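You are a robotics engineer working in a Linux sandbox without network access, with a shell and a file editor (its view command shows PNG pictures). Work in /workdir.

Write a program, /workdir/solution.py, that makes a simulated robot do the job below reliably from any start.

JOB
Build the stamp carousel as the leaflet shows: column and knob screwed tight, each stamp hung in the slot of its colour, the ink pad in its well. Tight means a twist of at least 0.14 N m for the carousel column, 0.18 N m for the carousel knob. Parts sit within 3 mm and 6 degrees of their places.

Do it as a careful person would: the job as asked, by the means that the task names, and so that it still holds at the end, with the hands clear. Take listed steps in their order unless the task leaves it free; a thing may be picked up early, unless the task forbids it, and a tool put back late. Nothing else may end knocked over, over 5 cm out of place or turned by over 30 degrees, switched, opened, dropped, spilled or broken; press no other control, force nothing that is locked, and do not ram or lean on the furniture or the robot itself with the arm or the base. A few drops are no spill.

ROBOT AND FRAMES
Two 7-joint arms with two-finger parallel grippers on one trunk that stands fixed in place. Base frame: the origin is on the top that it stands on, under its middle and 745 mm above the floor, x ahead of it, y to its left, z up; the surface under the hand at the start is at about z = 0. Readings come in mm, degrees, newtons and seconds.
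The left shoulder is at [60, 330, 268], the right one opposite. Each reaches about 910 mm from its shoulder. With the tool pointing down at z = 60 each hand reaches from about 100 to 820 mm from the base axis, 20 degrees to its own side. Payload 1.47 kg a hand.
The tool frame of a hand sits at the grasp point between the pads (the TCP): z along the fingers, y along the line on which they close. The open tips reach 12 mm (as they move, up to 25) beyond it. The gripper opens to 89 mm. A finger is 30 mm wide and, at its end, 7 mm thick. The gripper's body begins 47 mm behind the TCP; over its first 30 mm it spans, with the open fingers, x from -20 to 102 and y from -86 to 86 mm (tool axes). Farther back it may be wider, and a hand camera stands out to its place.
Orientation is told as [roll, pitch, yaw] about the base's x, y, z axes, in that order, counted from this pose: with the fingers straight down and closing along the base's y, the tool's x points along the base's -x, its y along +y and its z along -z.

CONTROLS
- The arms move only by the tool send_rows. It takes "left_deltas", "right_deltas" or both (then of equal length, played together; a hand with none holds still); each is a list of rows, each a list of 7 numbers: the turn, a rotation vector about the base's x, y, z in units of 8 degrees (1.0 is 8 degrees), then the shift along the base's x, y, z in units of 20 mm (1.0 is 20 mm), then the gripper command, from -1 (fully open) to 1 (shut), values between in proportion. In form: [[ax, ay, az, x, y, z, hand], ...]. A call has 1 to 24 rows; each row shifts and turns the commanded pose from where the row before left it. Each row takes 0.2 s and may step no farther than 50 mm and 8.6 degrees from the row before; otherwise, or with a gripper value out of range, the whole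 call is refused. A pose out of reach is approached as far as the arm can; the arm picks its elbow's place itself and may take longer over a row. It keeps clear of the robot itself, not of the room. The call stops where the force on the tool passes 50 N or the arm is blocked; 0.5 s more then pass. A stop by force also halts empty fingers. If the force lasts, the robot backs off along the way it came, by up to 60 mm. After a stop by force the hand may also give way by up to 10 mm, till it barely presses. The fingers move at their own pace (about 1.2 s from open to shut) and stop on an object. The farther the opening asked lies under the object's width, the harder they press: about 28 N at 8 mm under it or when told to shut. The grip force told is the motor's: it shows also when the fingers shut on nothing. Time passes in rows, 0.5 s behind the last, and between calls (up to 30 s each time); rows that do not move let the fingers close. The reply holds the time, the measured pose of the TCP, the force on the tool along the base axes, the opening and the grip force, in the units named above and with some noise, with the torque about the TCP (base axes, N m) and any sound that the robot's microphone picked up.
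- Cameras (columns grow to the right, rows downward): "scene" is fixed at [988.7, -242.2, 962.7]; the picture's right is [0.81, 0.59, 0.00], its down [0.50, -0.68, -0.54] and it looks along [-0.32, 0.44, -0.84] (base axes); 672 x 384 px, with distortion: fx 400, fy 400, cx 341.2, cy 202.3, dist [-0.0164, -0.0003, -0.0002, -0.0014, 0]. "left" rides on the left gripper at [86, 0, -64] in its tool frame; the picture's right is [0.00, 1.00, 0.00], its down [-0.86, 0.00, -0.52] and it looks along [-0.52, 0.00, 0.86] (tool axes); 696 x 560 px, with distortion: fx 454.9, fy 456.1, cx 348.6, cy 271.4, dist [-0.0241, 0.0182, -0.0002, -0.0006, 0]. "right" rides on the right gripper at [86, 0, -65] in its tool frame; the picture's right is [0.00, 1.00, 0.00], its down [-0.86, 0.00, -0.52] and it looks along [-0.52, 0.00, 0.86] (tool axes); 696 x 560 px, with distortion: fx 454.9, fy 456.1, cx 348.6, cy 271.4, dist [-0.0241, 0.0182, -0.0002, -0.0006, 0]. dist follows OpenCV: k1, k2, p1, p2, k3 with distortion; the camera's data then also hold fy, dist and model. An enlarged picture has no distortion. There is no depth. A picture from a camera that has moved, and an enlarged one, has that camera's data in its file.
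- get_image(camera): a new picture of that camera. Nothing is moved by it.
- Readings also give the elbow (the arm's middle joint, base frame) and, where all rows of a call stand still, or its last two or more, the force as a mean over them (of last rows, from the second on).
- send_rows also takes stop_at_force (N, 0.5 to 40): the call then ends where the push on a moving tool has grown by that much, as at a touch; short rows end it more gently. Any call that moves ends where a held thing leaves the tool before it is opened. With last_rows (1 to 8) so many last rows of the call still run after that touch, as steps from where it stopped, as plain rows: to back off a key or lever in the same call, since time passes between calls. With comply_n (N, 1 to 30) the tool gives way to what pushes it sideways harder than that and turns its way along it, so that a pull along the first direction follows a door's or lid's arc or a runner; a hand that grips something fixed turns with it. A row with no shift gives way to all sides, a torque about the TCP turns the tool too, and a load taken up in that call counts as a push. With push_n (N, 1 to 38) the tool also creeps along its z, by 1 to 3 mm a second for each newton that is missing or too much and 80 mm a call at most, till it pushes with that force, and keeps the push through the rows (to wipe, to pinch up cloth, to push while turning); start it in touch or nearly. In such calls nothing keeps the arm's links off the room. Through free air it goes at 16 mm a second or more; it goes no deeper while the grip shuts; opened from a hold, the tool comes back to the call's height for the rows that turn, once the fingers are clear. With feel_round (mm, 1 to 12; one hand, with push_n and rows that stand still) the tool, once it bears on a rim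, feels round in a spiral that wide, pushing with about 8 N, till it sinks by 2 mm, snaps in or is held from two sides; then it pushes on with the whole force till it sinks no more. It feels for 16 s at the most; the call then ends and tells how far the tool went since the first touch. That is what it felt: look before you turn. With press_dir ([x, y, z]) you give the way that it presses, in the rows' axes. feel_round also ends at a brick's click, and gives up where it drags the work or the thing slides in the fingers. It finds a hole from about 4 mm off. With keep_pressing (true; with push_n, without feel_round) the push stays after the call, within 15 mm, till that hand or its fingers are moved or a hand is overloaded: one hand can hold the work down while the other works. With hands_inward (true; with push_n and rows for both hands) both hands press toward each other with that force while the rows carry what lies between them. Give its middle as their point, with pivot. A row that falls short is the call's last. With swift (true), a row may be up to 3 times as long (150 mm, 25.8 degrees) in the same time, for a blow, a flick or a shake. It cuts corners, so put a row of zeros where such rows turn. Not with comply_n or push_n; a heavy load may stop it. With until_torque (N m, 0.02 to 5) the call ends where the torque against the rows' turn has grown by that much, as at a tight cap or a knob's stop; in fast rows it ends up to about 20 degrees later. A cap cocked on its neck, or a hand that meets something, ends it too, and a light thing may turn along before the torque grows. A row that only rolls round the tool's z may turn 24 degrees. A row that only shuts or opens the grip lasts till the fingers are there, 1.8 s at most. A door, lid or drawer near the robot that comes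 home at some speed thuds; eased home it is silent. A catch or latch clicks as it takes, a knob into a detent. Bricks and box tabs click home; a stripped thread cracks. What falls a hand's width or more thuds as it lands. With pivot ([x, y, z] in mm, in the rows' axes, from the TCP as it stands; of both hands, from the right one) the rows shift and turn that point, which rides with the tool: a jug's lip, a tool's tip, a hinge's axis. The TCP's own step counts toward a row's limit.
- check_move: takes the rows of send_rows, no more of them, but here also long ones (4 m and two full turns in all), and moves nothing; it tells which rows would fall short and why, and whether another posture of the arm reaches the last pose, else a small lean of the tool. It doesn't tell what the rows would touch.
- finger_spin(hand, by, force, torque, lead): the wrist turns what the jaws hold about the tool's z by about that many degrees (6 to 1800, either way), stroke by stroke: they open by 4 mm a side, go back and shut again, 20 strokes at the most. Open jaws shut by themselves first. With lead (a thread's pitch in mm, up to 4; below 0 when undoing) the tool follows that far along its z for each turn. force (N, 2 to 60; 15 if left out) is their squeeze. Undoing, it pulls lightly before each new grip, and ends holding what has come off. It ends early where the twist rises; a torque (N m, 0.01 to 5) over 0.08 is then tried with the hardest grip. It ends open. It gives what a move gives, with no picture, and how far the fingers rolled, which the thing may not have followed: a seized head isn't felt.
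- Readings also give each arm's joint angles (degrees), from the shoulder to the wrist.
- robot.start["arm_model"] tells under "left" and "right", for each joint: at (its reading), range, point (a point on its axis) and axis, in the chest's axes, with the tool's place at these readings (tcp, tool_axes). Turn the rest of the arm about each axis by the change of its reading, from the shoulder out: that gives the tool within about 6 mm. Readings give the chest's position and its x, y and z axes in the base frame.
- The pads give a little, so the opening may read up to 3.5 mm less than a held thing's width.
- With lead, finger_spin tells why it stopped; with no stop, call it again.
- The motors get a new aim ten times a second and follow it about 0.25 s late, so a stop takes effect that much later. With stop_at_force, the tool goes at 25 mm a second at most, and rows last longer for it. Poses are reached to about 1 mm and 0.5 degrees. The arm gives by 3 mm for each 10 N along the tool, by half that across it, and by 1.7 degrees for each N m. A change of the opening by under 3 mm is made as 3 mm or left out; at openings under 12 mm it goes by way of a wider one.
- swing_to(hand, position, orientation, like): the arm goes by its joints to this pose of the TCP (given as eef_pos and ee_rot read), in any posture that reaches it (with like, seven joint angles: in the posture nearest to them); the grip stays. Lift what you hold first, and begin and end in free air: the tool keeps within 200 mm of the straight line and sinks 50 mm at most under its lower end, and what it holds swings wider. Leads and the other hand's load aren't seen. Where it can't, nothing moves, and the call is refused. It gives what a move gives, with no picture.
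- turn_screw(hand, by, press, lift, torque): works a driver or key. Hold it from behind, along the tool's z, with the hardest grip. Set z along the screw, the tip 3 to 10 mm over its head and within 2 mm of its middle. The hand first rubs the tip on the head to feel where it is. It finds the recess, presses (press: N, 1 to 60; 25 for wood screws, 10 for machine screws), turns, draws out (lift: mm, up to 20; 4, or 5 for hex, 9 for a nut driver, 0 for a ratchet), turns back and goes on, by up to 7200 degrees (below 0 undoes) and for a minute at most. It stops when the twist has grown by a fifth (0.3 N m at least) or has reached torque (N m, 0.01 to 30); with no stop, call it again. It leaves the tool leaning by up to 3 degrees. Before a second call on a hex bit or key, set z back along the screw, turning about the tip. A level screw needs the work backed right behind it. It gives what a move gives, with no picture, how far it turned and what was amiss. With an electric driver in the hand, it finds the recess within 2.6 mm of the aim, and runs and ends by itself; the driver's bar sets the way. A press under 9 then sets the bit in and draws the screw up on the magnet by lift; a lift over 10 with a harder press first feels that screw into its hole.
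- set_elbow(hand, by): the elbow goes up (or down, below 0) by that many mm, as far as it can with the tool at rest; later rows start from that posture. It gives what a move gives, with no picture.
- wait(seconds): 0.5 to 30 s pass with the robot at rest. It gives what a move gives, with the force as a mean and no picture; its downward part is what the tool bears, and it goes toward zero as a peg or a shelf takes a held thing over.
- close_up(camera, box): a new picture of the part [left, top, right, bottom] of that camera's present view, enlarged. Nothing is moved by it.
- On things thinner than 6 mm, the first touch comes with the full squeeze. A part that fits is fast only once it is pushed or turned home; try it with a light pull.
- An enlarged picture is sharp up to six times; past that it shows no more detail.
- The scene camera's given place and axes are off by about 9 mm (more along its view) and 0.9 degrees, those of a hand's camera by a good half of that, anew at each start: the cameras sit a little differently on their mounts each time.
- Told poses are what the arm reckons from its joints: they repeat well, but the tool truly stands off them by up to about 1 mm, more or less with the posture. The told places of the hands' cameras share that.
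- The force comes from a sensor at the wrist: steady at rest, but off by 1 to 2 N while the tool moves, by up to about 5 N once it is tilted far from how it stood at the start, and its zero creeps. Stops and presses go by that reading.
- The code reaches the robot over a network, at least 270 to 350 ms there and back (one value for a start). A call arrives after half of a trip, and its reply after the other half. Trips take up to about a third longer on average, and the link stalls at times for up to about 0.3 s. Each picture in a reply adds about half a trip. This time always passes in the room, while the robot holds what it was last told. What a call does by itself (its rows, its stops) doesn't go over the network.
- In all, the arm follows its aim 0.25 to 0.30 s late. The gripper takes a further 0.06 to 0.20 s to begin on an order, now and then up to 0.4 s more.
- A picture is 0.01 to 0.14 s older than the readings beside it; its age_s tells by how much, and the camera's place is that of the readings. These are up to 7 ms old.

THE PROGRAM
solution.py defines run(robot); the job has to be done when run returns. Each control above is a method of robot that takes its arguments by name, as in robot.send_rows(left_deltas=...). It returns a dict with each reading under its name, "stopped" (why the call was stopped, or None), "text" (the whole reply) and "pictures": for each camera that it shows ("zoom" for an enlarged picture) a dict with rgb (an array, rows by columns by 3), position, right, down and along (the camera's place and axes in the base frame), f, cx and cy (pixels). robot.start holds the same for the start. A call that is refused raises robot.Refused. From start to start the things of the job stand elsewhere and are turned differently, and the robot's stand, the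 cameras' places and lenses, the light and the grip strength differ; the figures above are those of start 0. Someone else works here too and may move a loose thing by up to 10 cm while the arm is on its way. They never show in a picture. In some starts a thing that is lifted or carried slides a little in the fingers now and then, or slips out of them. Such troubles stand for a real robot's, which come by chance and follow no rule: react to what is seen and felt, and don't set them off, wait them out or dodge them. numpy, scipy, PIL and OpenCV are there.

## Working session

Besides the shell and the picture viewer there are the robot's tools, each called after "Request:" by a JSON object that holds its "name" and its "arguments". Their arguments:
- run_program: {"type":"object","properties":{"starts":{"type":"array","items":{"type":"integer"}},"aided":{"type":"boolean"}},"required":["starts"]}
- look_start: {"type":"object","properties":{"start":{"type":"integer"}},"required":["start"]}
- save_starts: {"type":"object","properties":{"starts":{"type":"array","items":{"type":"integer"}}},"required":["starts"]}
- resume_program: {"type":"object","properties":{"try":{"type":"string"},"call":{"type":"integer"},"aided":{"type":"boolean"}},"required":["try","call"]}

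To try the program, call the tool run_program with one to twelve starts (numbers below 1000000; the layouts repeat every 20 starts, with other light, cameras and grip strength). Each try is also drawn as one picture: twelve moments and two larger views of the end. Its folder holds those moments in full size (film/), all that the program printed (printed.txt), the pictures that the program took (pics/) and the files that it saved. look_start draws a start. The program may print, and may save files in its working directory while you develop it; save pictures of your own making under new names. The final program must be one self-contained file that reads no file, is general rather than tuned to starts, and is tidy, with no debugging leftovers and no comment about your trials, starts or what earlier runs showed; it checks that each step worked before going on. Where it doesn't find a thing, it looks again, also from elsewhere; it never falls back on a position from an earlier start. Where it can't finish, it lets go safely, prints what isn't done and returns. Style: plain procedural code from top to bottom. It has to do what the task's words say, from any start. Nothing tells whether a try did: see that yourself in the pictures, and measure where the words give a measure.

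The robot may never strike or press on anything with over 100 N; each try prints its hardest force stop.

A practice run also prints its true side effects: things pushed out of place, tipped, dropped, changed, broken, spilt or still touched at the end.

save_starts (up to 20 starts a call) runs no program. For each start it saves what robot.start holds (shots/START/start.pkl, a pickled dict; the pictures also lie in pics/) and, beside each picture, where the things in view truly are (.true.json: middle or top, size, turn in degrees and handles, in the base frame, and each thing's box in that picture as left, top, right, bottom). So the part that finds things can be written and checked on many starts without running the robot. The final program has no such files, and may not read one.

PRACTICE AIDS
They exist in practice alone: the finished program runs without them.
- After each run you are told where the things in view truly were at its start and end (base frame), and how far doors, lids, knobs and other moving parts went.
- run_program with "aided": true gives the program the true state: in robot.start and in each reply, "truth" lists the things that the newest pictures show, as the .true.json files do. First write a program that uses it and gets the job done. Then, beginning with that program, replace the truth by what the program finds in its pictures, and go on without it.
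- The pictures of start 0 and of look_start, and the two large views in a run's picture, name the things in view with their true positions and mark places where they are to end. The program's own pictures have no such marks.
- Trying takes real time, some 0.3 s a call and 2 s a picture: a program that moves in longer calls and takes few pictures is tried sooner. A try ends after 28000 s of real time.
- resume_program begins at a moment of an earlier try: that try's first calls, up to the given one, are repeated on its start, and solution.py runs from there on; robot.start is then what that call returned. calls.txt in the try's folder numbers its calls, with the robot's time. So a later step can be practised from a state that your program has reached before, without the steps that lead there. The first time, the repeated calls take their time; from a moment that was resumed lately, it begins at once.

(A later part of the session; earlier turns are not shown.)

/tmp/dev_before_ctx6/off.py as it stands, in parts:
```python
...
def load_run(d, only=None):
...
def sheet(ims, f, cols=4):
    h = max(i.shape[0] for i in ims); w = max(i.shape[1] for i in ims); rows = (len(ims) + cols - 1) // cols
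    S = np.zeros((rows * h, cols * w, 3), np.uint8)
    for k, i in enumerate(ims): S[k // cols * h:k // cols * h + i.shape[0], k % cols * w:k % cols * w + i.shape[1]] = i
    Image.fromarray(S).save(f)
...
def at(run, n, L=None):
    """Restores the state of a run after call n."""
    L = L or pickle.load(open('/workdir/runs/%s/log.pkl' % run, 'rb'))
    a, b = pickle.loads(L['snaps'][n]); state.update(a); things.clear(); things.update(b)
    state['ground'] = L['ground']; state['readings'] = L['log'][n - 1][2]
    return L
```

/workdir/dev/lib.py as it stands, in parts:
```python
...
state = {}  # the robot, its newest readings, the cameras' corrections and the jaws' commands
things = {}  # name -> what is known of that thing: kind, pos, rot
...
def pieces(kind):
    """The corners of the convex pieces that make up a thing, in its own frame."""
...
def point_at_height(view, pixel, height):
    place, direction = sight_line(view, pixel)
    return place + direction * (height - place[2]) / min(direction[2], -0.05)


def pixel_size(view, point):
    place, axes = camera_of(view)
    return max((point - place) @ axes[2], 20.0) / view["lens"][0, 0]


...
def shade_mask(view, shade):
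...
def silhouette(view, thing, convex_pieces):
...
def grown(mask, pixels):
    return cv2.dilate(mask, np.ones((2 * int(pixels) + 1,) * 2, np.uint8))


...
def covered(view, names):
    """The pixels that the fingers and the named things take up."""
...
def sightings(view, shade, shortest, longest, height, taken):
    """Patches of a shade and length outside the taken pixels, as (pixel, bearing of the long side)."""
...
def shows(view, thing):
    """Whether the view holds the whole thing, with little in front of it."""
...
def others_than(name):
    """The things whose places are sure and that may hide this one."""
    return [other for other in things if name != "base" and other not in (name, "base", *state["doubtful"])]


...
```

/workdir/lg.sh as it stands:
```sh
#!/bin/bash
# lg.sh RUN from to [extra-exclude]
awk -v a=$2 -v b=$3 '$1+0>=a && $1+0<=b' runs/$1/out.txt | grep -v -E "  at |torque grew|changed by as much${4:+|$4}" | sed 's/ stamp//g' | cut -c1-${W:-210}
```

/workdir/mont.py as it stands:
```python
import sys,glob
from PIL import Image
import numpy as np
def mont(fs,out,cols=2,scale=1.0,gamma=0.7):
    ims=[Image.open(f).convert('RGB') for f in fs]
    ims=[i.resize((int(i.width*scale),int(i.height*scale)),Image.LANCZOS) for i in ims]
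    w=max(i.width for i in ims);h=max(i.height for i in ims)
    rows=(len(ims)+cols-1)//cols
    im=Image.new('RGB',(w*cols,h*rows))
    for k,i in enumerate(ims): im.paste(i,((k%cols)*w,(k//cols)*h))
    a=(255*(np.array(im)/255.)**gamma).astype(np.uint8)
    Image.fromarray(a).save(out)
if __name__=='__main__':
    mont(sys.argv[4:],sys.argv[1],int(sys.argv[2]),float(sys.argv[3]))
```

Request:
{"name": "run_program", "arguments": {"starts": [9,10,13,6,11,14,17,18,15,3], "aided": true}}

```text
start 9: the program ran to its end; ended at 994 s after 448 calls; force stops 0; side effects: none; picture: runs/023_start9/film.png
truly, at the start (base frame, mm): stamp carousel base middle [563.0, 257.0, 16.0], turned 77.0 degrees; bearing ring middle [590.0, 20.0, 21.0], turned 0.0 degrees; red office stamp middle [531.0, 561.0, 38.0], turned 55.0 degrees; orange office stamp middle [492.0, 617.0, 38.0], turned 97.0 degrees; yellow office stamp middle [405.0, 645.0, 38.0], turned 166.0 degrees; green office stamp middle [639.0, 528.0, 38.0], turned 36.0 degrees; teal office stamp middle [694.0, 715.0, 30.0], turned -137.0 degrees; blue office stamp middle [713.0, 605.0, 30.0], turned 144.0 degrees; purple office stamp middle [456.0, 510.0, 38.0], turned 147.0 degrees; pink office stamp middle [393.0, 487.0, 38.0], turned 67.0 degrees; slotted wheel middle [475.0, -174.0, 22.0], turned -156.0 degrees; spacer sleeve middle [557.0, -27.0, 16.0], turned -164.0 degrees; clip dish middle [713.0, -196.0, 11.0], turned 176.0 degrees; blue ink pad tin middle [506.0, 698.0, 15.0], turned 22.0 degrees; carousel column middle [435.0, 20.0, 67.0], turned 0.0 degrees; carousel knob middle [619.0, -91.0, 24.0], turned 21.0 degrees
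truly, at the end (base frame, mm): stamp carousel base middle [563.0, 257.0, 16.0], turned 77.0 degrees; red office stamp middle [609.0, 199.0, 73.0], turned 25.0 degrees; orange office stamp middle [602.0, 243.0, 73.0], turned 113.0 degrees; yellow office stamp middle [567.0, 270.0, 73.0], turned -132.0 degrees; green office stamp middle [524.0, 261.0, 73.0], turned -67.0 degrees; teal office stamp middle [496.0, 227.0, 73.0], turned 114.0 degrees; blue office stamp middle [504.0, 183.0, 73.0], turned 145.0 degrees; purple office stamp middle [540.0, 157.0, 73.0], turned 58.0 degrees; pink office stamp middle [583.0, 164.0, 73.0], turned 9.0 degrees; slotted wheel middle [553.0, 213.0, 90.0], turned 76.0 degrees; clip dish middle [553.0, 214.0, 128.0], turned 31.0 degrees; blue ink pad tin middle [602.0, 335.0, 22.0], turned 77.0 degrees; carousel knob middle [553.0, 213.0, 141.0], turned 11.0 degrees; stamp board middle [540.0, 555.0, 4.0], turned 90.0 degrees; stamp carousel leaflet middle [261.0, 235.0, 133.0], turned 92.0 degrees; yellow t-shirt middle [229.0, 674.0, 30.0], its own corners (two of the hem, then the upper outer ends) [[247.0, 771.0, 6.0], [305.0, 621.0, 7.0], [265.0, 631.0, 6.0], [185.0, 754.0, 9.0]], the middle of its top edge [222.0, 646.0, 8.0], 22% lying open
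teal stamp: stopped in row 13 (left hand): the held thing left the tool; the commanded pose is now the measured one
The carousel is built.

start 10: the program ran to its end; ended at 1173 s after 552 calls; force stops 0; side effects: none; picture: runs/023_start10/film.png
truly, at the start (base frame, mm): stamp carousel base middle [589.0, 253.0, 16.0], turned 179.0 degrees; bearing ring middle [578.0, 23.0, 21.0], turned 3.0 degrees; red office stamp middle [582.0, 581.0, 38.0], turned 158.0 degrees; orange office stamp middle [490.0, 508.0, 38.0], turned -105.0 degrees; yellow office stamp middle [362.0, 543.0, 30.0], turned -137.0 degrees; green office stamp middle [345.0, 480.0, 13.0], turned -81.0 degrees; teal office stamp middle [749.0, 553.0, 13.0], turned 94.0 degrees; blue office stamp middle [714.0, 691.0, 30.0], turned -35.0 degrees; purple office stamp middle [601.0, 695.0, 30.0], turned -178.0 degrees; pink office stamp middle [426.0, 645.0, 38.0], turned 11.0 degrees; slotted wheel middle [505.0, -132.0, 22.0], turned -66.0 degrees; spacer sleeve middle [632.0, 3.0, 16.0], turned -149.0 degrees; clip dish middle [707.0, -152.0, 12.0], turned 68.0 degrees; blue ink pad tin middle [507.0, 686.0, 16.0], turned -170.0 degrees; carousel column middle [423.0, 16.0, 67.0], turned 3.0 degrees; carousel knob middle [668.0, -48.0, 24.0], turned 139.0 degrees
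truly, at the end (base frame, mm): stamp carousel base middle [589.0, 253.0, 16.0], turned 179.0 degrees; red office stamp middle [630.0, 308.0, 73.0], turned -154.0 degrees; orange office stamp middle [592.0, 290.0, 73.0], turned -146.0 degrees; yellow office stamp middle [578.0, 249.0, 73.0], turned -167.0 degrees; green office stamp middle [596.0, 211.0, 73.0], turned 78.0 degrees; teal office stamp middle [636.0, 194.0, 73.0], turned -59.0 degrees; blue office stamp middle [676.0, 213.0, 73.0], turned -177.0 degrees; purple office stamp middle [690.0, 254.0, 73.0], turned 125.0 degrees; pink office stamp middle [671.0, 294.0, 73.0], turned 43.0 degrees; slotted wheel middle [634.0, 252.0, 90.0], turned -177.0 degrees; clip dish middle [634.0, 251.0, 128.0], turned 136.0 degrees; blue ink pad tin middle [504.0, 274.0, 22.0], turned -1.0 degrees; carousel knob middle [634.0, 252.0, 141.0], turned 143.0 degrees; stamp board middle [540.0, 555.0, 4.0], turned 90.0 degrees; stamp carousel leaflet middle [260.0, 245.0, 133.0], turned 90.0 degrees; yellow t-shirt middle [229.0, 674.0, 30.0], its own corners (two of the hem, then the upper outer ends) [[247.0, 771.0, 6.0], [305.0, 621.0, 7.0], [265.0, 631.0, 6.0], [185.0, 754.0, 9.0]], the middle of its top edge [222.0, 646.0, 8.0], 22% lying open
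green stamp: the hands cannot get at the green stamp
The carousel is built.

start 13: the program ran to its end; ended at 1041 s after 496 calls; force stops 0; side effects: none; picture: runs/023_start13/film.png
truly, at the start (base frame, mm): stamp carousel base middle [575.0, 268.0, 16.0], turned 91.0 degrees; bearing ring middle [590.0, 20.0, 21.0], turned 0.0 degrees; red office stamp middle [579.0, 662.0, 38.0], turned 145.0 degrees; orange office stamp middle [559.0, 491.0, 38.0], turned -13.0 degrees; yellow office stamp middle [632.0, 474.0, 38.0], turned 9.0 degrees; green office stamp middle [599.0, 579.0, 38.0], turned -58.0 degrees; teal office stamp middle [670.0, 529.0, 38.0], turned 63.0 degrees; blue office stamp middle [451.0, 660.0, 38.0], turned -131.0 degrees; purple office stamp middle [362.0, 627.0, 30.0], turned -136.0 degrees; pink office stamp middle [752.0, 628.0, 13.0], turned 85.0 degrees; slotted wheel middle [488.0, -194.0, 21.0], turned -4.0 degrees; spacer sleeve middle [609.0, -36.0, 16.0], turned -129.0 degrees; clip dish middle [630.0, -140.0, 15.0], turned 0.0 degrees; blue ink pad tin middle [424.0, 482.0, 18.0], turned 172.0 degrees; carousel column middle [435.0, 20.0, 67.0], turned 0.0 degrees; carousel knob middle [747.0, -171.0, 16.0], turned -26.0 degrees
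truly, at the end (base frame, mm): stamp carousel base middle [575.0, 268.0, 16.0], turned 91.0 degrees; red office stamp middle [634.0, 224.0, 73.0], turned 101.0 degrees; orange office stamp middle [616.0, 266.0, 73.0], turned 20.0 degrees; yellow office stamp middle [574.0, 281.0, 73.0], turned -108.0 degrees; green office stamp middle [535.0, 262.0, 73.0], turned -71.0 degrees; teal office stamp middle [520.0, 221.0, 73.0], turned 34.0 degrees; blue office stamp middle [538.0, 181.0, 73.0], turned -160.0 degrees; purple office stamp middle [577.0, 164.0, 73.0], turned -133.0 degrees; pink office stamp middle [618.0, 183.0, 73.0], turned -45.0 degrees; slotted wheel middle [576.0, 223.0, 90.0], turned 92.0 degrees; clip dish middle [576.0, 223.0, 128.0], turned 39.0 degrees; blue ink pad tin middle [595.0, 353.0, 22.0], turned -89.0 degrees; carousel knob middle [576.0, 223.0, 141.0], turned -42.0 degrees; stamp board middle [540.0, 555.0, 4.0], turned 90.0 degrees; stamp carousel leaflet middle [266.0, 240.0, 133.0], turned 87.0 degrees; yellow t-shirt middle [229.0, 674.0, 30.0], its own corners (two of the hem, then the upper outer ends) [[247.0, 771.0, 6.0], [305.0, 621.0, 7.0], [265.0, 631.0, 6.0], [185.0, 754.0, 9.0]], the middle of its top edge [222.0, 646.0, 8.0], 22% lying open
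The carousel is built.

start 6: the program ran to its end; ended at 1028 s after 485 calls; force stops 0; side effects: none; picture: runs/023_start6/film.png
truly, at the start (base frame, mm): stamp carousel base middle [555.0, 242.0, 16.0], turned -87.0 degrees; bearing ring middle [590.0, 20.0, 21.0], turned 0.0 degrees; red office stamp middle [750.0, 477.0, 13.0], turned 71.0 degrees; orange office stamp middle [696.0, 712.0, 30.0], turned -167.0 degrees; yellow office stamp middle [530.0, 712.0, 30.0], turned 25.0 degrees; green office stamp middle [711.0, 660.0, 30.0], turned -67.0 degrees; teal office stamp middle [505.0, 608.0, 38.0], turned 48.0 degrees; blue office stamp middle [439.0, 532.0, 38.0], turned -62.0 degrees; purple office stamp middle [681.0, 554.0, 38.0], turned -140.0 degrees; pink office stamp middle [556.0, 644.0, 38.0], turned 104.0 degrees; slotted wheel middle [472.0, -103.0, 22.0], turned 100.0 degrees; spacer sleeve middle [634.0, 9.0, 16.0], turned -34.0 degrees; clip dish middle [660.0, -129.0, 15.0], turned 173.0 degrees; blue ink pad tin middle [581.0, 466.0, 18.0], turned -171.0 degrees; carousel column middle [435.0, 20.0, 67.0], turned 0.0 degrees; carousel knob middle [592.0, -59.0, 24.0], turned -94.0 degrees
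truly, at the end (base frame, mm): stamp carousel base middle [555.0, 242.0, 16.0], turned -87.0 degrees; red office stamp middle [496.0, 285.0, 73.0], turned 71.0 degrees; orange office stamp middle [513.0, 246.0, 73.0], turned -147.0 degrees; yellow office stamp middle [553.0, 228.0, 73.0], turned -144.0 degrees; green office stamp middle [593.0, 246.0, 73.0], turned -11.0 degrees; teal office stamp middle [610.0, 288.0, 73.0], turned 6.0 degrees; blue office stamp middle [592.0, 329.0, 73.0], turned -30.0 degrees; purple office stamp middle [550.0, 345.0, 73.0], turned -49.0 degrees; pink office stamp middle [511.0, 327.0, 73.0], turned -14.0 degrees; slotted wheel middle [552.0, 286.0, 90.0], turned -89.0 degrees; clip dish middle [552.0, 287.0, 128.0], turned 71.0 degrees; blue ink pad tin middle [539.0, 156.0, 22.0], turned 93.0 degrees; carousel knob middle [552.0, 287.0, 141.0], turned -53.0 degrees; stamp board middle [540.0, 555.0, 4.0], turned 90.0 degrees; stamp carousel leaflet middle [258.0, 235.0, 133.0], turned 95.0 degrees; yellow t-shirt middle [229.0, 674.0, 30.0], its own corners (two of the hem, then the upper outer ends) [[247.0, 771.0, 6.0], [305.0, 621.0, 7.0], [265.0, 631.0, 6.0], [185.0, 754.0, 9.0]], the middle of its top edge [222.0, 646.0, 8.0], 22% lying open
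The carousel is built.

start 11: the program ran to its end; ended at 1051 s after 473 calls; force stops 0; side effects: none; picture: runs/023_start11/film.png
truly, at the start (base frame, mm): stamp carousel base middle [596.0, 206.0, 16.0], turned -166.0 degrees; bearing ring middle [590.0, 20.0, 21.0], turned 0.0 degrees; red office stamp middle [576.0, 503.0, 38.0], turned 27.0 degrees; orange office stamp middle [749.0, 573.0, 13.0], turned 106.0 degrees; yellow office stamp middle [547.0, 713.0, 30.0], turned -31.0 degrees; green office stamp middle [513.0, 573.0, 38.0], turned -26.0 degrees; teal office stamp middle [401.0, 473.0, 38.0], turned 9.0 degrees; blue office stamp middle [452.0, 528.0, 38.0], turned -124.0 degrees; purple office stamp middle [587.0, 599.0, 38.0], turned -50.0 degrees; pink office stamp middle [523.0, 644.0, 38.0], turned -78.0 degrees; slotted wheel middle [477.0, -181.0, 22.0], turned -62.0 degrees; spacer sleeve middle [510.0, 20.0, 16.0], turned 0.0 degrees; clip dish middle [638.0, -130.0, 15.0], turned 166.0 degrees; blue ink pad tin middle [669.0, 705.0, 14.0], turned -81.0 degrees; carousel column middle [435.0, 20.0, 67.0], turned 0.0 degrees; carousel knob middle [676.0, -64.0, 24.0], turned -27.0 degrees
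truly, at the end (base frame, mm): stamp carousel base middle [596.0, 206.0, 16.0], turned -166.0 degrees; red office stamp middle [624.0, 273.0, 73.0], turned -62.0 degrees; orange office stamp middle [591.0, 245.0, 73.0], turned -99.0 degrees; yellow office stamp middle [586.0, 201.0, 73.0], turned -90.0 degrees; green office stamp middle [612.0, 168.0, 73.0], turned 34.0 degrees; teal office stamp middle [656.0, 161.0, 73.0], turned -64.0 degrees; blue office stamp middle [690.0, 188.0, 73.0], turned -153.0 degrees; purple office stamp middle [695.0, 232.0, 73.0], turned -78.0 degrees; pink office stamp middle [668.0, 266.0, 73.0], turned -122.0 degrees; slotted wheel middle [640.0, 217.0, 90.0], turned -164.0 degrees; clip dish middle [640.0, 216.0, 128.0], turned 135.0 degrees; blue ink pad tin middle [510.0, 205.0, 22.0], turned 14.0 degrees; carousel knob middle [640.0, 217.0, 141.0], turned -14.0 degrees; stamp board middle [540.0, 555.0, 4.0], turned 90.0 degrees; stamp carousel leaflet middle [261.0, 257.0, 133.0], turned 88.0 degrees; yellow t-shirt middle [229.0, 674.0, 30.0], its own corners (two of the hem, then the upper outer ends) [[247.0, 771.0, 6.0], [305.0, 621.0, 7.0], [265.0, 631.0, 6.0], [185.0, 754.0, 9.0]], the middle of its top edge [222.0, 646.0, 8.0], 22% lying open
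The carousel is built.

start 14: the program ran to its end; ended at 287 s after 72 calls; force stops 0; side effects: none; picture: runs/023_start14/film.png
truly, at the start (base frame, mm): stamp carousel base middle [551.0, 262.0, 16.0], turned 4.0 degrees; bearing ring middle [590.0, 20.0, 21.0], turned 0.0 degrees; red office stamp middle [528.0, 703.0, 30.0], turned 133.0 degrees; orange office stamp middle [651.0, 737.0, 13.0], turned 174.0 degrees; yellow office stamp middle [469.0, 660.0, 38.0], turned 46.0 degrees; green office stamp middle [567.0, 516.0, 38.0], turned -162.0 degrees; teal office stamp middle [572.0, 628.0, 38.0], turned -151.0 degrees; blue office stamp middle [705.0, 546.0, 30.0], turned 128.0 degrees; purple office stamp middle [649.0, 622.0, 38.0], turned -80.0 degrees; pink office stamp middle [598.0, 692.0, 30.0], turned -76.0 degrees; slotted wheel middle [472.0, -103.0, 22.0], turned 100.0 degrees; spacer sleeve middle [601.0, -222.0, 8.0], turned -8.0 degrees; clip dish middle [650.0, -115.0, 15.0], turned 18.0 degrees; blue ink pad tin middle [421.0, 529.0, 18.0], turned -135.0 degrees; carousel column middle [435.0, 20.0, 67.0], turned 0.0 degrees; carousel knob middle [670.0, -47.0, 24.0], turned 77.0 degrees
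truly, at the end (base frame, mm): stamp carousel base middle [551.0, 262.0, 16.0], turned 4.0 degrees; bearing ring middle [590.0, 20.0, 21.0], turned 0.0 degrees; red office stamp middle [528.0, 703.0, 30.0], turned 133.0 degrees; orange office stamp middle [651.0, 737.0, 13.0], turned 174.0 degrees; yellow office stamp middle [469.0, 660.0, 38.0], turned 46.0 degrees; green office stamp middle [567.0, 516.0, 38.0], turned -162.0 degrees; teal office stamp middle [572.0, 628.0, 38.0], turned -151.0 degrees; blue office stamp middle [705.0, 546.0, 30.0], turned 128.0 degrees; purple office stamp middle [649.0, 622.0, 38.0], turned -80.0 degrees; pink office stamp middle [598.0, 692.0, 30.0], turned -76.0 degrees; slotted wheel middle [472.0, -103.0, 22.0], turned 100.0 degrees; spacer sleeve middle [601.0, -222.0, 8.0], turned -8.0 degrees; clip dish middle [650.0, -115.0, 15.0], turned 18.0 degrees; blue ink pad tin middle [421.0, 529.0, 18.0], turned -135.0 degrees; carousel column middle [489.0, -25.0, 20.0], turned 49.0 degrees; carousel knob middle [670.0, -47.0, 24.0], turned 77.0 degrees
column: the column slipped out of the fingers
column: the hands cannot get at the column
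column: the hands cannot get at the column
column: the hands cannot get at the column
column: the hands cannot get at the column
column: the hands cannot get at the column
Not done: column, ring, wheel, sleeve, dish, knob, yellow stamp, green stamp, teal stamp, blue stamp, purple stamp, pink stamp, red stamp, orange stamp, pad.

start 17: the program ran to its end; ended at 1030 s after 482 calls; force stops 0; side effects: none; picture: runs/023_start17/film.png
truly, at the start (base frame, mm): stamp carousel base middle [588.0, 238.0, 16.0], turned 31.0 degrees; bearing ring middle [590.0, 20.0, 21.0], turned 0.0 degrees; red office stamp middle [708.0, 677.0, 30.0], turned 127.0 degrees; orange office stamp middle [633.0, 601.0, 38.0], turned 23.0 degrees; yellow office stamp middle [508.0, 643.0, 38.0], turned 67.0 degrees; green office stamp middle [745.0, 568.0, 13.0], turned -97.0 degrees; teal office stamp middle [654.0, 485.0, 38.0], turned 49.0 degrees; blue office stamp middle [714.0, 492.0, 30.0], turned -77.0 degrees; purple office stamp middle [645.0, 555.0, 38.0], turned 90.0 degrees; pink office stamp middle [568.0, 593.0, 38.0], turned -57.0 degrees; slotted wheel middle [472.0, -103.0, 22.0], turned 100.0 degrees; spacer sleeve middle [573.0, -224.0, 8.0], turned -5.0 degrees; clip dish middle [666.0, -191.0, 14.0], turned 0.0 degrees; blue ink pad tin middle [410.0, 543.0, 18.0], turned -166.0 degrees; carousel column middle [435.0, 20.0, 67.0], turned 0.0 degrees; carousel knob middle [636.0, -132.0, 24.0], turned -13.0 degrees
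truly, at the end (base frame, mm): stamp carousel base middle [588.0, 238.0, 16.0], turned 31.0 degrees; red office stamp middle [580.0, 164.0, 73.0], turned -114.0 degrees; orange office stamp middle [607.0, 200.0, 73.0], turned 10.0 degrees; yellow office stamp middle [600.0, 244.0, 73.0], turned 98.0 degrees; green office stamp middle [565.0, 271.0, 73.0], turned -82.0 degrees; teal office stamp middle [521.0, 262.0, 73.0], turned -9.0 degrees; blue office stamp middle [493.0, 227.0, 73.0], turned -137.0 degrees; purple office stamp middle [501.0, 184.0, 73.0], turned 30.0 degrees; pink office stamp middle [536.0, 157.0, 73.0], turned -177.0 degrees; slotted wheel middle [550.0, 214.0, 90.0], turned 31.0 degrees; clip dish middle [550.0, 214.0, 128.0], turned 127.0 degrees; blue ink pad tin middle [671.0, 264.0, 22.0], turned -148.0 degrees; carousel knob middle [550.0, 214.0, 141.0], turned 69.0 degrees; stamp board middle [540.0, 555.0, 4.0], turned 90.0 degrees; stamp carousel leaflet middle [260.0, 245.0, 133.0], turned 90.0 degrees; yellow t-shirt middle [229.0, 674.0, 30.0], its own corners (two of the hem, then the upper outer ends) [[247.0, 771.0, 6.0], [305.0, 621.0, 7.0], [265.0, 631.0, 6.0], [185.0, 754.0, 9.0]], the middle of its top edge [222.0, 646.0, 8.0], 22% lying open
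The carousel is built.

start 18: the program ran to its end; ended at 963 s after 443 calls; force stops 0; side effects: none; picture: runs/023_start18/film.png
truly, at the start (base frame, mm): stamp carousel base middle [558.0, 241.0, 16.0], turned 158.0 degrees; bearing ring middle [590.0, 20.0, 21.0], turned 0.0 degrees; red office stamp middle [549.0, 619.0, 38.0], turned 54.0 degrees; orange office stamp middle [474.0, 671.0, 38.0], turned 124.0 degrees; yellow office stamp middle [748.0, 467.0, 13.0], turned -89.0 degrees; green office stamp middle [559.0, 492.0, 38.0], turned 152.0 degrees; teal office stamp middle [643.0, 544.0, 38.0], turned -122.0 degrees; blue office stamp middle [451.0, 490.0, 38.0], turned -87.0 degrees; purple office stamp middle [711.0, 613.0, 30.0], turned 180.0 degrees; pink office stamp middle [563.0, 692.0, 30.0], turned 5.0 degrees; slotted wheel middle [480.0, -170.0, 22.0], turned 92.0 degrees; spacer sleeve middle [548.0, 17.0, 16.0], turned -3.0 degrees; clip dish middle [615.0, -113.0, 15.0], turned -80.0 degrees; blue ink pad tin middle [402.0, 612.0, 18.0], turned -8.0 degrees; carousel column middle [435.0, 20.0, 67.0], turned 0.0 degrees; carousel knob middle [678.0, -46.0, 24.0], turned -114.0 degrees
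truly, at the end (base frame, mm): stamp carousel base middle [558.0, 241.0, 16.0], turned 158.0 degrees; red office stamp middle [621.0, 280.0, 73.0], turned 63.0 degrees; orange office stamp middle [577.0, 276.0, 73.0], turned 43.0 degrees; yellow office stamp middle [548.0, 244.0, 73.0], turned -176.0 degrees; green office stamp middle [549.0, 201.0, 73.0], turned 163.0 degrees; teal office stamp middle [581.0, 172.0, 73.0], turned -54.0 degrees; blue office stamp middle [625.0, 171.0, 73.0], turned -152.0 degrees; purple office stamp middle [654.0, 205.0, 73.0], turned 128.0 degrees; pink office stamp middle [654.0, 248.0, 73.0], turned -31.0 degrees; slotted wheel middle [601.0, 225.0, 90.0], turned 159.0 degrees; clip dish middle [601.0, 225.0, 128.0], turned -51.0 degrees; blue ink pad tin middle [487.0, 291.0, 22.0], turned 159.0 degrees; carousel knob middle [600.0, 225.0, 141.0], turned -96.0 degrees; stamp board middle [540.0, 555.0, 4.0], turned 90.0 degrees; stamp carousel leaflet middle [260.0, 245.0, 133.0], turned 90.0 degrees; yellow t-shirt middle [229.0, 674.0, 30.0], its own corners (two of the hem, then the upper outer ends) [[247.0, 771.0, 6.0], [305.0, 621.0, 7.0], [265.0, 631.0, 6.0], [185.0, 754.0, 9.0]], the middle of its top edge [222.0, 646.0, 8.0], 22% lying open
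The carousel is built.

start 15: the program ran to its end; ended at 966 s after 457 calls; force stops 0; side effects: none; picture: runs/023_start15/film.png
truly, at the start (base frame, mm): stamp carousel base middle [617.0, 227.0, 16.0], turned -112.0 degrees; bearing ring middle [590.0, 20.0, 21.0], turned 0.0 degrees; red office stamp middle [711.0, 617.0, 30.0], turned -121.0 degrees; orange office stamp middle [700.0, 695.0, 30.0], turned -110.0 degrees; yellow office stamp middle [512.0, 663.0, 38.0], turned -145.0 degrees; green office stamp middle [666.0, 468.0, 38.0], turned 110.0 degrees; teal office stamp middle [500.0, 568.0, 38.0], turned -106.0 degrees; blue office stamp middle [585.0, 557.0, 38.0], turned 150.0 degrees; purple office stamp middle [712.0, 560.0, 30.0], turned 38.0 degrees; pink office stamp middle [416.0, 649.0, 38.0], turned 174.0 degrees; slotted wheel middle [489.0, -148.0, 22.0], turned 18.0 degrees; spacer sleeve middle [482.0, -8.0, 16.0], turned 179.0 degrees; clip dish middle [635.0, -120.0, 15.0], turned 79.0 degrees; blue ink pad tin middle [408.0, 580.0, 18.0], turned -92.0 degrees; carousel column middle [435.0, 20.0, 67.0], turned 0.0 degrees; carousel knob middle [714.0, -74.0, 16.0], turned -127.0 degrees
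truly, at the end (base frame, mm): stamp carousel base middle [617.0, 227.0, 16.0], turned -112.0 degrees; red office stamp middle [582.0, 290.0, 73.0], turned -172.0 degrees; orange office stamp middle [581.0, 246.0, 73.0], turned -119.0 degrees; yellow office stamp middle [613.0, 215.0, 73.0], turned -90.0 degrees; green office stamp middle [658.0, 215.0, 73.0], turned 43.0 degrees; teal office stamp middle [689.0, 248.0, 73.0], turned -124.0 degrees; blue office stamp middle [687.0, 293.0, 73.0], turned 128.0 degrees; purple office stamp middle [654.0, 323.0, 73.0], turned -131.0 degrees; pink office stamp middle [611.0, 321.0, 73.0], turned 92.0 degrees; slotted wheel middle [634.0, 269.0, 90.0], turned -111.0 degrees; clip dish middle [634.0, 269.0, 128.0], turned 86.0 degrees; blue ink pad tin middle [567.0, 156.0, 22.0], turned 68.0 degrees; carousel knob middle [634.0, 269.0, 141.0], turned -44.0 degrees; stamp board middle [540.0, 555.0, 4.0], turned 90.0 degrees; stamp carousel leaflet middle [254.0, 238.0, 133.0], turned 86.0 degrees; yellow t-shirt middle [229.0, 674.0, 30.0], its own corners (two of the hem, then the upper outer ends) [[247.0, 771.0, 6.0], [305.0, 621.0, 7.0], [265.0, 631.0, 6.0], [185.0, 754.0, 9.0]], the middle of its top edge [222.0, 646.0, 8.0], 22% lying open
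The carousel is built.

start 3: the program ran to its end; ended at 285 s after 78 calls; force stops 0; side effects: none; picture: runs/023_start3/film.png
truly, at the start (base frame, mm): stamp carousel base middle [599.0, 270.0, 16.0], turned -81.0 degrees; bearing ring middle [574.0, 25.0, 21.0], turned 6.0 degrees; red office stamp middle [564.0, 706.0, 30.0], turned -142.0 degrees; orange office stamp middle [629.0, 722.0, 13.0], turned 1.0 degrees; yellow office stamp middle [631.0, 627.0, 38.0], turned -118.0 degrees; green office stamp middle [710.0, 658.0, 30.0], turned -120.0 degrees; teal office stamp middle [474.0, 731.0, 13.0], turned -173.0 degrees; blue office stamp middle [521.0, 493.0, 38.0], turned -139.0 degrees; purple office stamp middle [487.0, 595.0, 38.0], turned 119.0 degrees; pink office stamp middle [628.0, 513.0, 38.0], turned -140.0 degrees; slotted wheel middle [482.0, -195.0, 22.0], turned -149.0 degrees; spacer sleeve middle [495.0, 17.0, 16.0], turned 6.0 degrees; clip dish middle [671.0, -143.0, 15.0], turned 101.0 degrees; blue ink pad tin middle [413.0, 587.0, 18.0], turned 173.0 degrees; carousel column middle [420.0, 9.0, 67.0], turned 6.0 degrees; carousel knob middle [678.0, -63.0, 24.0], turned 22.0 degrees
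truly, at the end (base frame, mm): stamp carousel base middle [599.0, 270.0, 16.0], turned -81.0 degrees; bearing ring middle [574.0, 25.0, 21.0], turned 6.0 degrees; red office stamp middle [564.0, 706.0, 30.0], turned -142.0 degrees; orange office stamp middle [629.0, 722.0, 13.0], turned 1.0 degrees; yellow office stamp middle [631.0, 627.0, 38.0], turned -118.0 degrees; green office stamp middle [710.0, 658.0, 30.0], turned -120.0 degrees; teal office stamp middle [474.0, 731.0, 13.0], turned -173.0 degrees; blue office stamp middle [521.0, 493.0, 38.0], turned -139.0 degrees; purple office stamp middle [487.0, 595.0, 38.0], turned 119.0 degrees; pink office stamp middle [628.0, 513.0, 38.0], turned -140.0 degrees; slotted wheel middle [482.0, -195.0, 22.0], turned -149.0 degrees; spacer sleeve middle [495.0, 17.0, 16.0], turned 6.0 degrees; clip dish middle [671.0, -143.0, 15.0], turned 101.0 degrees; blue ink pad tin middle [413.0, 587.0, 18.0], turned 173.0 degrees; carousel column middle [469.0, 135.0, 11.0], turned -169.0 degrees; carousel knob middle [678.0, -63.0, 24.0], turned 22.0 degrees
column: stopped in row 7 (left hand): the held thing left the tool; the commanded pose is now the measured one
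column: the hands cannot get at the column
column: the hands cannot get at the column
column: the hands cannot get at the column
column: the hands cannot get at the column
column: the hands cannot get at the column
Not done: column, ring, wheel, sleeve, dish, knob, yellow stamp, green stamp, teal stamp, blue stamp, purple stamp, pink stamp, red stamp, orange stamp, pad.
```

```bash
cd /workdir; W=170 ./lg.sh 023_start14 30 80 "  way" | head -30; echo; W=170 ./lg.sh 023_start3 30 80 "  way" | head -30; ls runs/023_start3 runs/023_start3/pics | head -30 | tr '\n' ' '
```

```text
31 71s calibrated right <wheel [471.5 -102.6 8.0] t0.2>-63 y100.3> 0.90 [1.1 1.8 -6.9 -0.0 0.8 -0.2] E[-0.5 0.4 -0.0] t0 y100.0
31 71s found <wheel [471.5 -102.6 8.0] t0.2>-63 y100.3> 1.00 E[-0.5 0.4 -0.0] t0 y100.0
34 79s found <pad [420.5 528.5 8.0] t1.1>43 y-135.1> 1.01 E[-0.4 -0.4 -0.0] t0 y-135.0
34 79s found <yellow [468.9 659.2 8.0] t0.4>87 y-2.3> 0.82 E[-0.1 -0.6 -0.0] t0 y46.0
34 79s found <green [567.2 516.1 8.0] t0.2>-168 y-2.0> 0.63 E[0.1 0.1 -0.0] t0 y-162.0
34 79s found <teal [571.7 627.6 8.0] t0.4>75 y-0.4> 0.65 E[-0.2 -0.2 -0.0] t0 y-151.0
34 79s found <blue [705.6 546.3 0.0] t0.1>42 y3.3> 0.68 E[0.7 0.3 -0.0] t0 y128.0
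34 79s found <purple [648.9 621.9 8.0] t0.2>29 y3.7> 0.66 E[-0.0 -0.0 -0.0] t0 y-80.0
34 79s found <pink [598.2 691.5 0.0] t0.1>85 y-0.3> 0.85 E[0.2 -0.4 -0.0] t0 y-76.0
34 79s found <red [527.6 702.3 0.0] t0.3>80 y13.0> 0.72 E[-0.3 -0.5 -0.0] t0 y133.0
34 79s found <column [433.9 19.7 8.0] t0.0>108 y3.2> 0.69 E[-1.1 -0.3 0.5] t0 y0.0
34 79s found <ring [589.1 21.0 17.3] t0.1>40 y0.1> 0.82 E[-0.9 1.0 0.3] t0 y0.0
34 79s found <dish [649.7 -113.7 8.0] t0.1>-147 y-7.2> 0.87 E[-0.3 1.3 0.0] t0 y18.0
34 79s found <knob [669.5 -45.6 8.0] t0.1>-67 y0.0> 0.91 E[-0.5 1.4 -0.0] t0 y77.0
34 79s found <orange [648.8 706.7 16.1] t95.3>86 y-100.3> 0.81 E[0.1 -0.5 0.4] t94 y174.0
34 79s found <sleeve [601.8 -220.8 0.0] t0.0>-11 y0.1> 0.69 E[0.8 1.2 0.0] t0 y-8.0
34 79s plan column direct left [55 95 11.60 13] 0 0.00 [433.9 19.7 95.0] [135.00 [-0.0 -0.0 0.0]]
38 116s seen <column [434.3 20.3 8.0] t0.3>-30 y3.5> 0.81 was <column [433.9 19.7 8.0] t0.0>108 y3.2> E[-0.5 0.2 0.5] t0 y0.0
38 116s found <column [434.3 20.3 8.0] t0.3>-30 y3.5> 1.00 E[-0.5 0.2 0.5] t0 y0.0
41 124s gripped column 0.00 11.60 24.60
42 125s TROUBLE the column slipped out of the fingers
43 126s    >> send_rows stopped in row 1 (left hand): the held thing left the tool; the commanded pose is now the measured one
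46 132s doubt <column [434.1 20.7 0.1] t0.4>-34 y3.5> [<column [432.6 20.6 -0.0] t0.3>-26 y3.6> 0.16] E[-54.6 45.5 39.6] t89 y49.0
46 132s found <column [287.4 -76.0 53.2] t115.5>-53 y120.1> 0.54 E[-169.7 -94.2 7.6] t89 y49.0
46 132s TROUBLE the hands cannot get at the column
51 148s not found [[column [<column [394.5 -110.7 41.4] t104.8>171 y-29.0> 0.49]]]
51 148s not found [[column [<column [394.5 -110.7 41.4] t104.8>171 y-29.0> 0.49]]]
53 176s found <column [259.7 -48.6 13.0] t92.7>-127 y118.4> 0.55 E[-264.6 -71.4 -9.8] t89 y49.0
53 176s TROUBLE the hands cannot get at the column
57 202s doubt <column [259.7 -48.6 13.0] t92.7>-127 y118.4> [<column [263.8 -50.5 12.6] t90.8>-127 y83.4> 0.33] E[-264.6 -71.4 -9.8] t89 y49.0

30 69s calibrated right <wheel [482.4 -193.7 7.3] t5.6>-86 y-148.9> 0.91 [-0.8 0.8 -3.4 -0.1 0.2 0.5] E[0.5 -0.1 -0.8] t6 y-149.0
30 69s found <wheel [482.4 -193.7 7.3] t5.6>-86 y-148.9> 1.00 E[0.5 -0.1 -0.8] t6 y-149.0
33 77s found <pad [412.7 586.9 8.0] t0.3>77 y172.7> 1.02 E[-0.3 -0.0 -0.0] t0 y173.0
33 77s found <yellow [631.5 626.1 8.0] t0.1>67 y1.1> 0.85 E[0.5 -0.9 -0.0] t0 y-118.0
33 77s found <green [710.9 657.2 -0.0] t0.1>-22 y4.6> 0.69 E[1.0 -0.8 -0.0] t0 y-120.0
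33 77s found <blue [521.3 492.4 8.0] t0.0>174 y0.1> 0.61 E[0.3 -0.6 -0.0] t0 y-139.0
33 77s found <purple [487.5 594.4 8.0] t0.3>111 y-8.7> 0.68 E[0.4 -0.5 -0.0] t0 y119.0
33 77s found <pink [628.5 512.0 8.0] t0.2>108 y0.3> 0.78 E[0.4 -0.9 -0.0] t0 y-140.0
33 77s found <red [564.8 705.0 -0.0] t0.3>126 y1.6> 0.84 E[0.7 -0.9 -0.0] t0 y-142.0
33 77s found <column [419.4 8.4 8.0] t0.4>-120 y2.9> 0.79 E[-0.8 -0.9 0.5] t0 y6.0
33 77s found <ring [574.4 25.0 18.8] t0.3>125 y-0.3> 0.86 E[0.3 -0.0 1.8] t0 y6.0
33 77s found <sleeve [494.5 16.6 8.0] t0.1>38 y-0.2> 0.83 E[-0.5 -0.4 0.0] t0 y6.0
33 77s found <dish [671.7 -141.9 8.0] t0.5>-179 y0.8> 0.95 E[0.6 1.1 -0.0] t0 y101.0
33 77s found <knob [678.0 -63.1 10.6] t0.3>-11 y-0.2> 0.88 E[0.1 -0.1 2.6] t0 y22.0
33 77s found <orange [629.8 691.4 14.7] t93.9>90 y-95.0> 0.73 E[0.7 -0.6 -0.4] t94 y1.0
33 77s found <teal [475.4 700.3 14.9] t94.6>91 y-97.4> 0.59 E[0.6 -0.8 -0.4] t94 y-173.0
33 77s plan column direct left [55 95 11.60 13] 0 0.02 [419.1 7.9 95.0] [105.00 [0.4 -0.2 0.0]]
37 112s seen <column [420.5 8.4 8.0] t0.2>-53 y2.6> 0.91 was <column [419.4 8.4 8.0] t0.4>-120 y2.9> E[0.6 -0.8 0.5] t0 y6.0
37 112s found <column [420.5 8.4 8.0] t0.2>-53 y2.6> 1.00 E[0.6 -0.8 0.5] t0 y6.0
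40 119s gripped column 0.00 11.90 27.60
43 124s    >> send_rows heard: thud | stopped in row 7 (left hand): the held thing left the tool; the commanded pose is now the measured one
43 124s TROUBLE stopped in row 7 (left hand): the held thing left the tool; the commanded pose is now the measured one
47 130s doubt <column [480.0 115.8 0.0] t0.2>104 y28.6> [<column [480.7 115.3 -0.0] t0.1>108 y28.6> 0.19] E[11.0 -19.1 48.5] t90 y-169.0
47 130s not found [[column [<column [368.2 -35.3 38.6] t103.9>-126 y70.3> 0.49]]]
47 130s not found [[column [<column [368.2 -35.3 38.6] t103.9>-126 y70.3> 0.49]]]
49 142s doubt <column [480.0 115.8 0.0] t0.2>104 y28.6> [<column [480.6 118.2 0.0] t0.1>180 y28.8> 0.21] E[11.0 -19.1 48.5] t90 y-169.0
49 142s found <column [797.7 450.8 10.8] t85.0>100 y91.8> 0.53 E[318.3 374.1 4.9] t90 y-169.0
49 142s TROUBLE the hands cannot get at the column
53 154s doubt <column [797.7 450.8 10.8] t85.0>100 y91.8> [<column [800.6 448.6 10.7] t85.2>101 y42.4> 0.25] E[318.3 374.1 4.9] t90 y-169.0
53 154s found <column [183.5 11.7 18.8] t88.5>-29 y-29.9> 0.70 E[-233.3 -151.7 9.4] t90 y-169.0
runs/023_start3: calls.txt film film.png log.pkl out.txt pics printed.txt solution.py  runs/023_start3/pics: 000_left.json 000_left.png 000_right.json 000_right.png 000_scene.json 000_scene.png 009_left.json 009_left.png 012_left.json 012_left.png 014_left.json 014_left.png 017_left.json 017_left.png 021_left.json 021_left.png 024_left.json 024_left.png 028_left.json 
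```

```bash
cd /workdir && cat pic.py; ls runs/023_start14/pics | grep png | tr '\n' ' '; ls runs/023_start3/pics | grep png | tr '\n' ' '; python3 pic.py 023_start14 v/a.png 2 1.0 46 49; python3 pic.py 023_start3 v/b.png 2 1.0 47 49; python3 - <<'E'
from PIL import Image
a=Image.open('/workdir/v/a.png');b=Image.open('/workdir/v/b.png')
c=Image.new('RGB',(max(a.width,b.width),a.height+b.height));c.paste(a,(0,0));c.paste(b,(0,a.height));c.save('/workdir/v/c.png');print(c.size)
E
```

```text
"""pic.py RUN out cols scale calls...: montage of the pictures taken in these calls"""
import sys,pickle,glob,os,subprocess
d='/workdir/runs/'+sys.argv[1]; L=pickle.load(open(d+'/log.pkl','rb'))
files=[f for f in sorted(glob.glob(d+'/pics/*.png'),key=lambda f:int(os.path.basename(f).split('_')[0])) if not os.path.basename(f).startswith('000')]
m={}
for i,(n,k,rd,tr,p) in enumerate(L['log']):
    if n in('get_image','close_up') and files: m[i+1]=files.pop(0)
subprocess.run(['python3','/workdir/mont.py',*sys.argv[2:5],*[m[min(m,key=lambda c:abs(c-int(a)))] for a in sys.argv[5:]]])
000_left.png 000_right.png 000_scene.png 010_left.png 013_left.png 015_left.png 018_left.png 022_left.png 025_left.png 029_left.png 032_left.png 036_right.png 039_right.png 041_right.png 045_right.png 049_left.png 050_zoom.png 061_left.png 068_right.png 071_right.png 076_right.png 081_right.png 087_left.png 090_left.png 094_left.png 000_left.png 000_right.png 000_scene.png 009_left.png 012_left.png 014_left.png 017_left.png 021_left.png 024_left.png 028_left.png 031_left.png 035_right.png 038_right.png 040_right.png 044_right.png 048_left.png 049_zoom.png 062_left.png 065_left.png 070_left.png 075_left.png 078_left.png 082_left.png 088_right.png 091_right.png 095_right.png 101_left.png (1392, 1120)
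```

View /workdir/v/c.png

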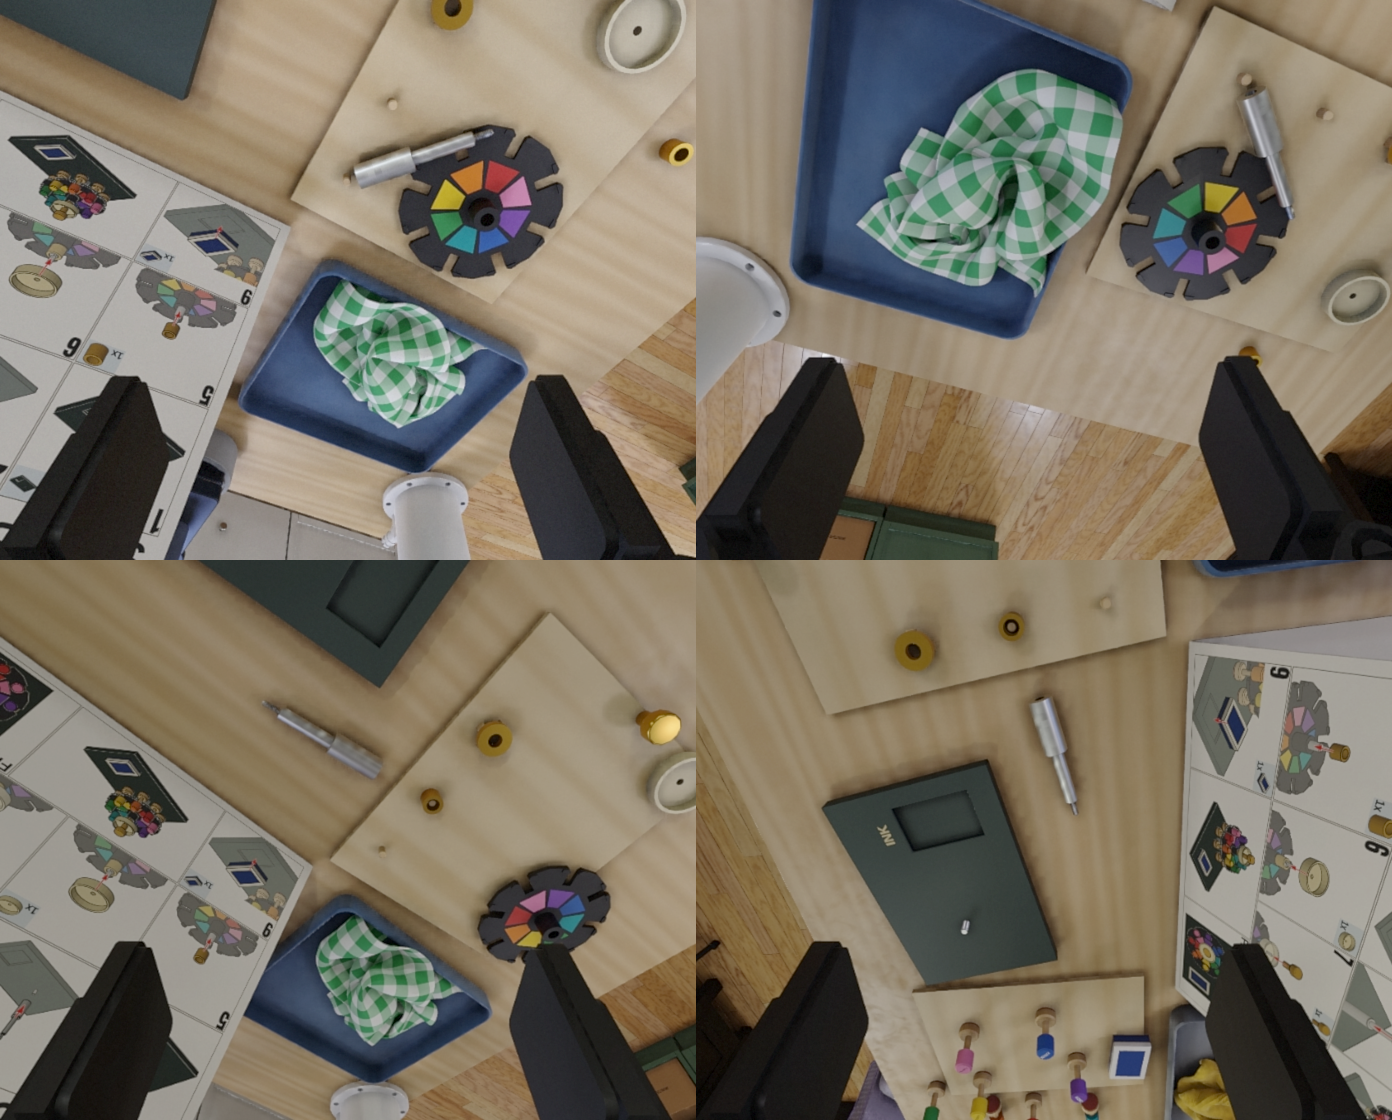

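```bash
cd /workdir/dev && cat > t23.py <<'E'
from off import *
import time
def cm(th,v):
    inside=silhouette(v,th,pieces('column')); seen=shade_mask(v,'steel'); rim=int(4/pixel_size(v,th['pos']))+1
    return (inside&seen).sum()/(1+(inside|(seen&grown(inside,rim))).sum())
ims=[]
for run in ['023_start14','023_start3','023_start9','023_start6','023_start11','023_start17','023_start10']:
    L,V,T=load_run('/workdir/runs/'+run, only=list(range(10,56))); at(run,35,L)
    col=things['column']; out=[]
    for v in V:
        if v['n']<40 and shows(v,col): out.append('%d:%.2f'%(v['n'],cm(col,v)))
    print(run,' '.join(out))
    if run in('023_start14','023_start3'):
        for v in V:
            if 44<v['n']<56:
                at(run,v['n'],L); state['doubtful'].add('column')
                s=sightings(v,'steel',60,150,10,covered(v,others_than('column'))); print('  ',v['n'],[(point_at_height(v,p,10).round(),round(a)) for p,a in s])
                if len(ims)<4: ims.append(np.dstack([shade_mask(v,'steel')*255]*3)[:400])
sheet(ims,'/workdir/v/a.png',2)
E
python3 t23.py
```

```text
023_start14 24:0.31 27:0.13 34:0.10 37:0.34 38:0.36
   46 [(array([ -9., -30.,  10.]), 15)]
   51 [(array([  87., -316.,   10.]), 120), (array([ 290., -194.,   10.]), 10), (array([ 215., -201.,   10.]), 152), (array([ 238., -142.,   10.]), 70), (array([341., -79.,  10.]), 127)]
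   53 [(array([  77., -315.,   10.]), 131), (array([ 297., -161.,   10.]), 80), (array([ 238., -202.,   10.]), 167), (array([319., -77.,  10.]), 104)]
023_start3 7:0.20 23:0.31 26:0.15 33:0.13 36:0.31 37:0.32
   47 [(array([ -76., -165.,   10.]), 132), (array([  71., -319.,   10.]), 132)]
   49 [(array([813., 689.,  10.]), 174)]
   53 []
023_start9 7:0.20 22:0.34 25:0.11 32:0.15 35:0.35 36:0.35
023_start6 23:0.31 26:0.13 30:0.22 33:0.10 36:0.29 37:0.30
023_start11 8:0.22 25:0.35 28:0.13 35:0.10 38:0.35 39:0.35
023_start17 22:0.31 26:0.12 30:0.19 33:0.09 36:0.30 37:0.31
023_start10 7:0.20 23:0.34 26:0.13 33:0.10 36:0.34 37:0.34
```

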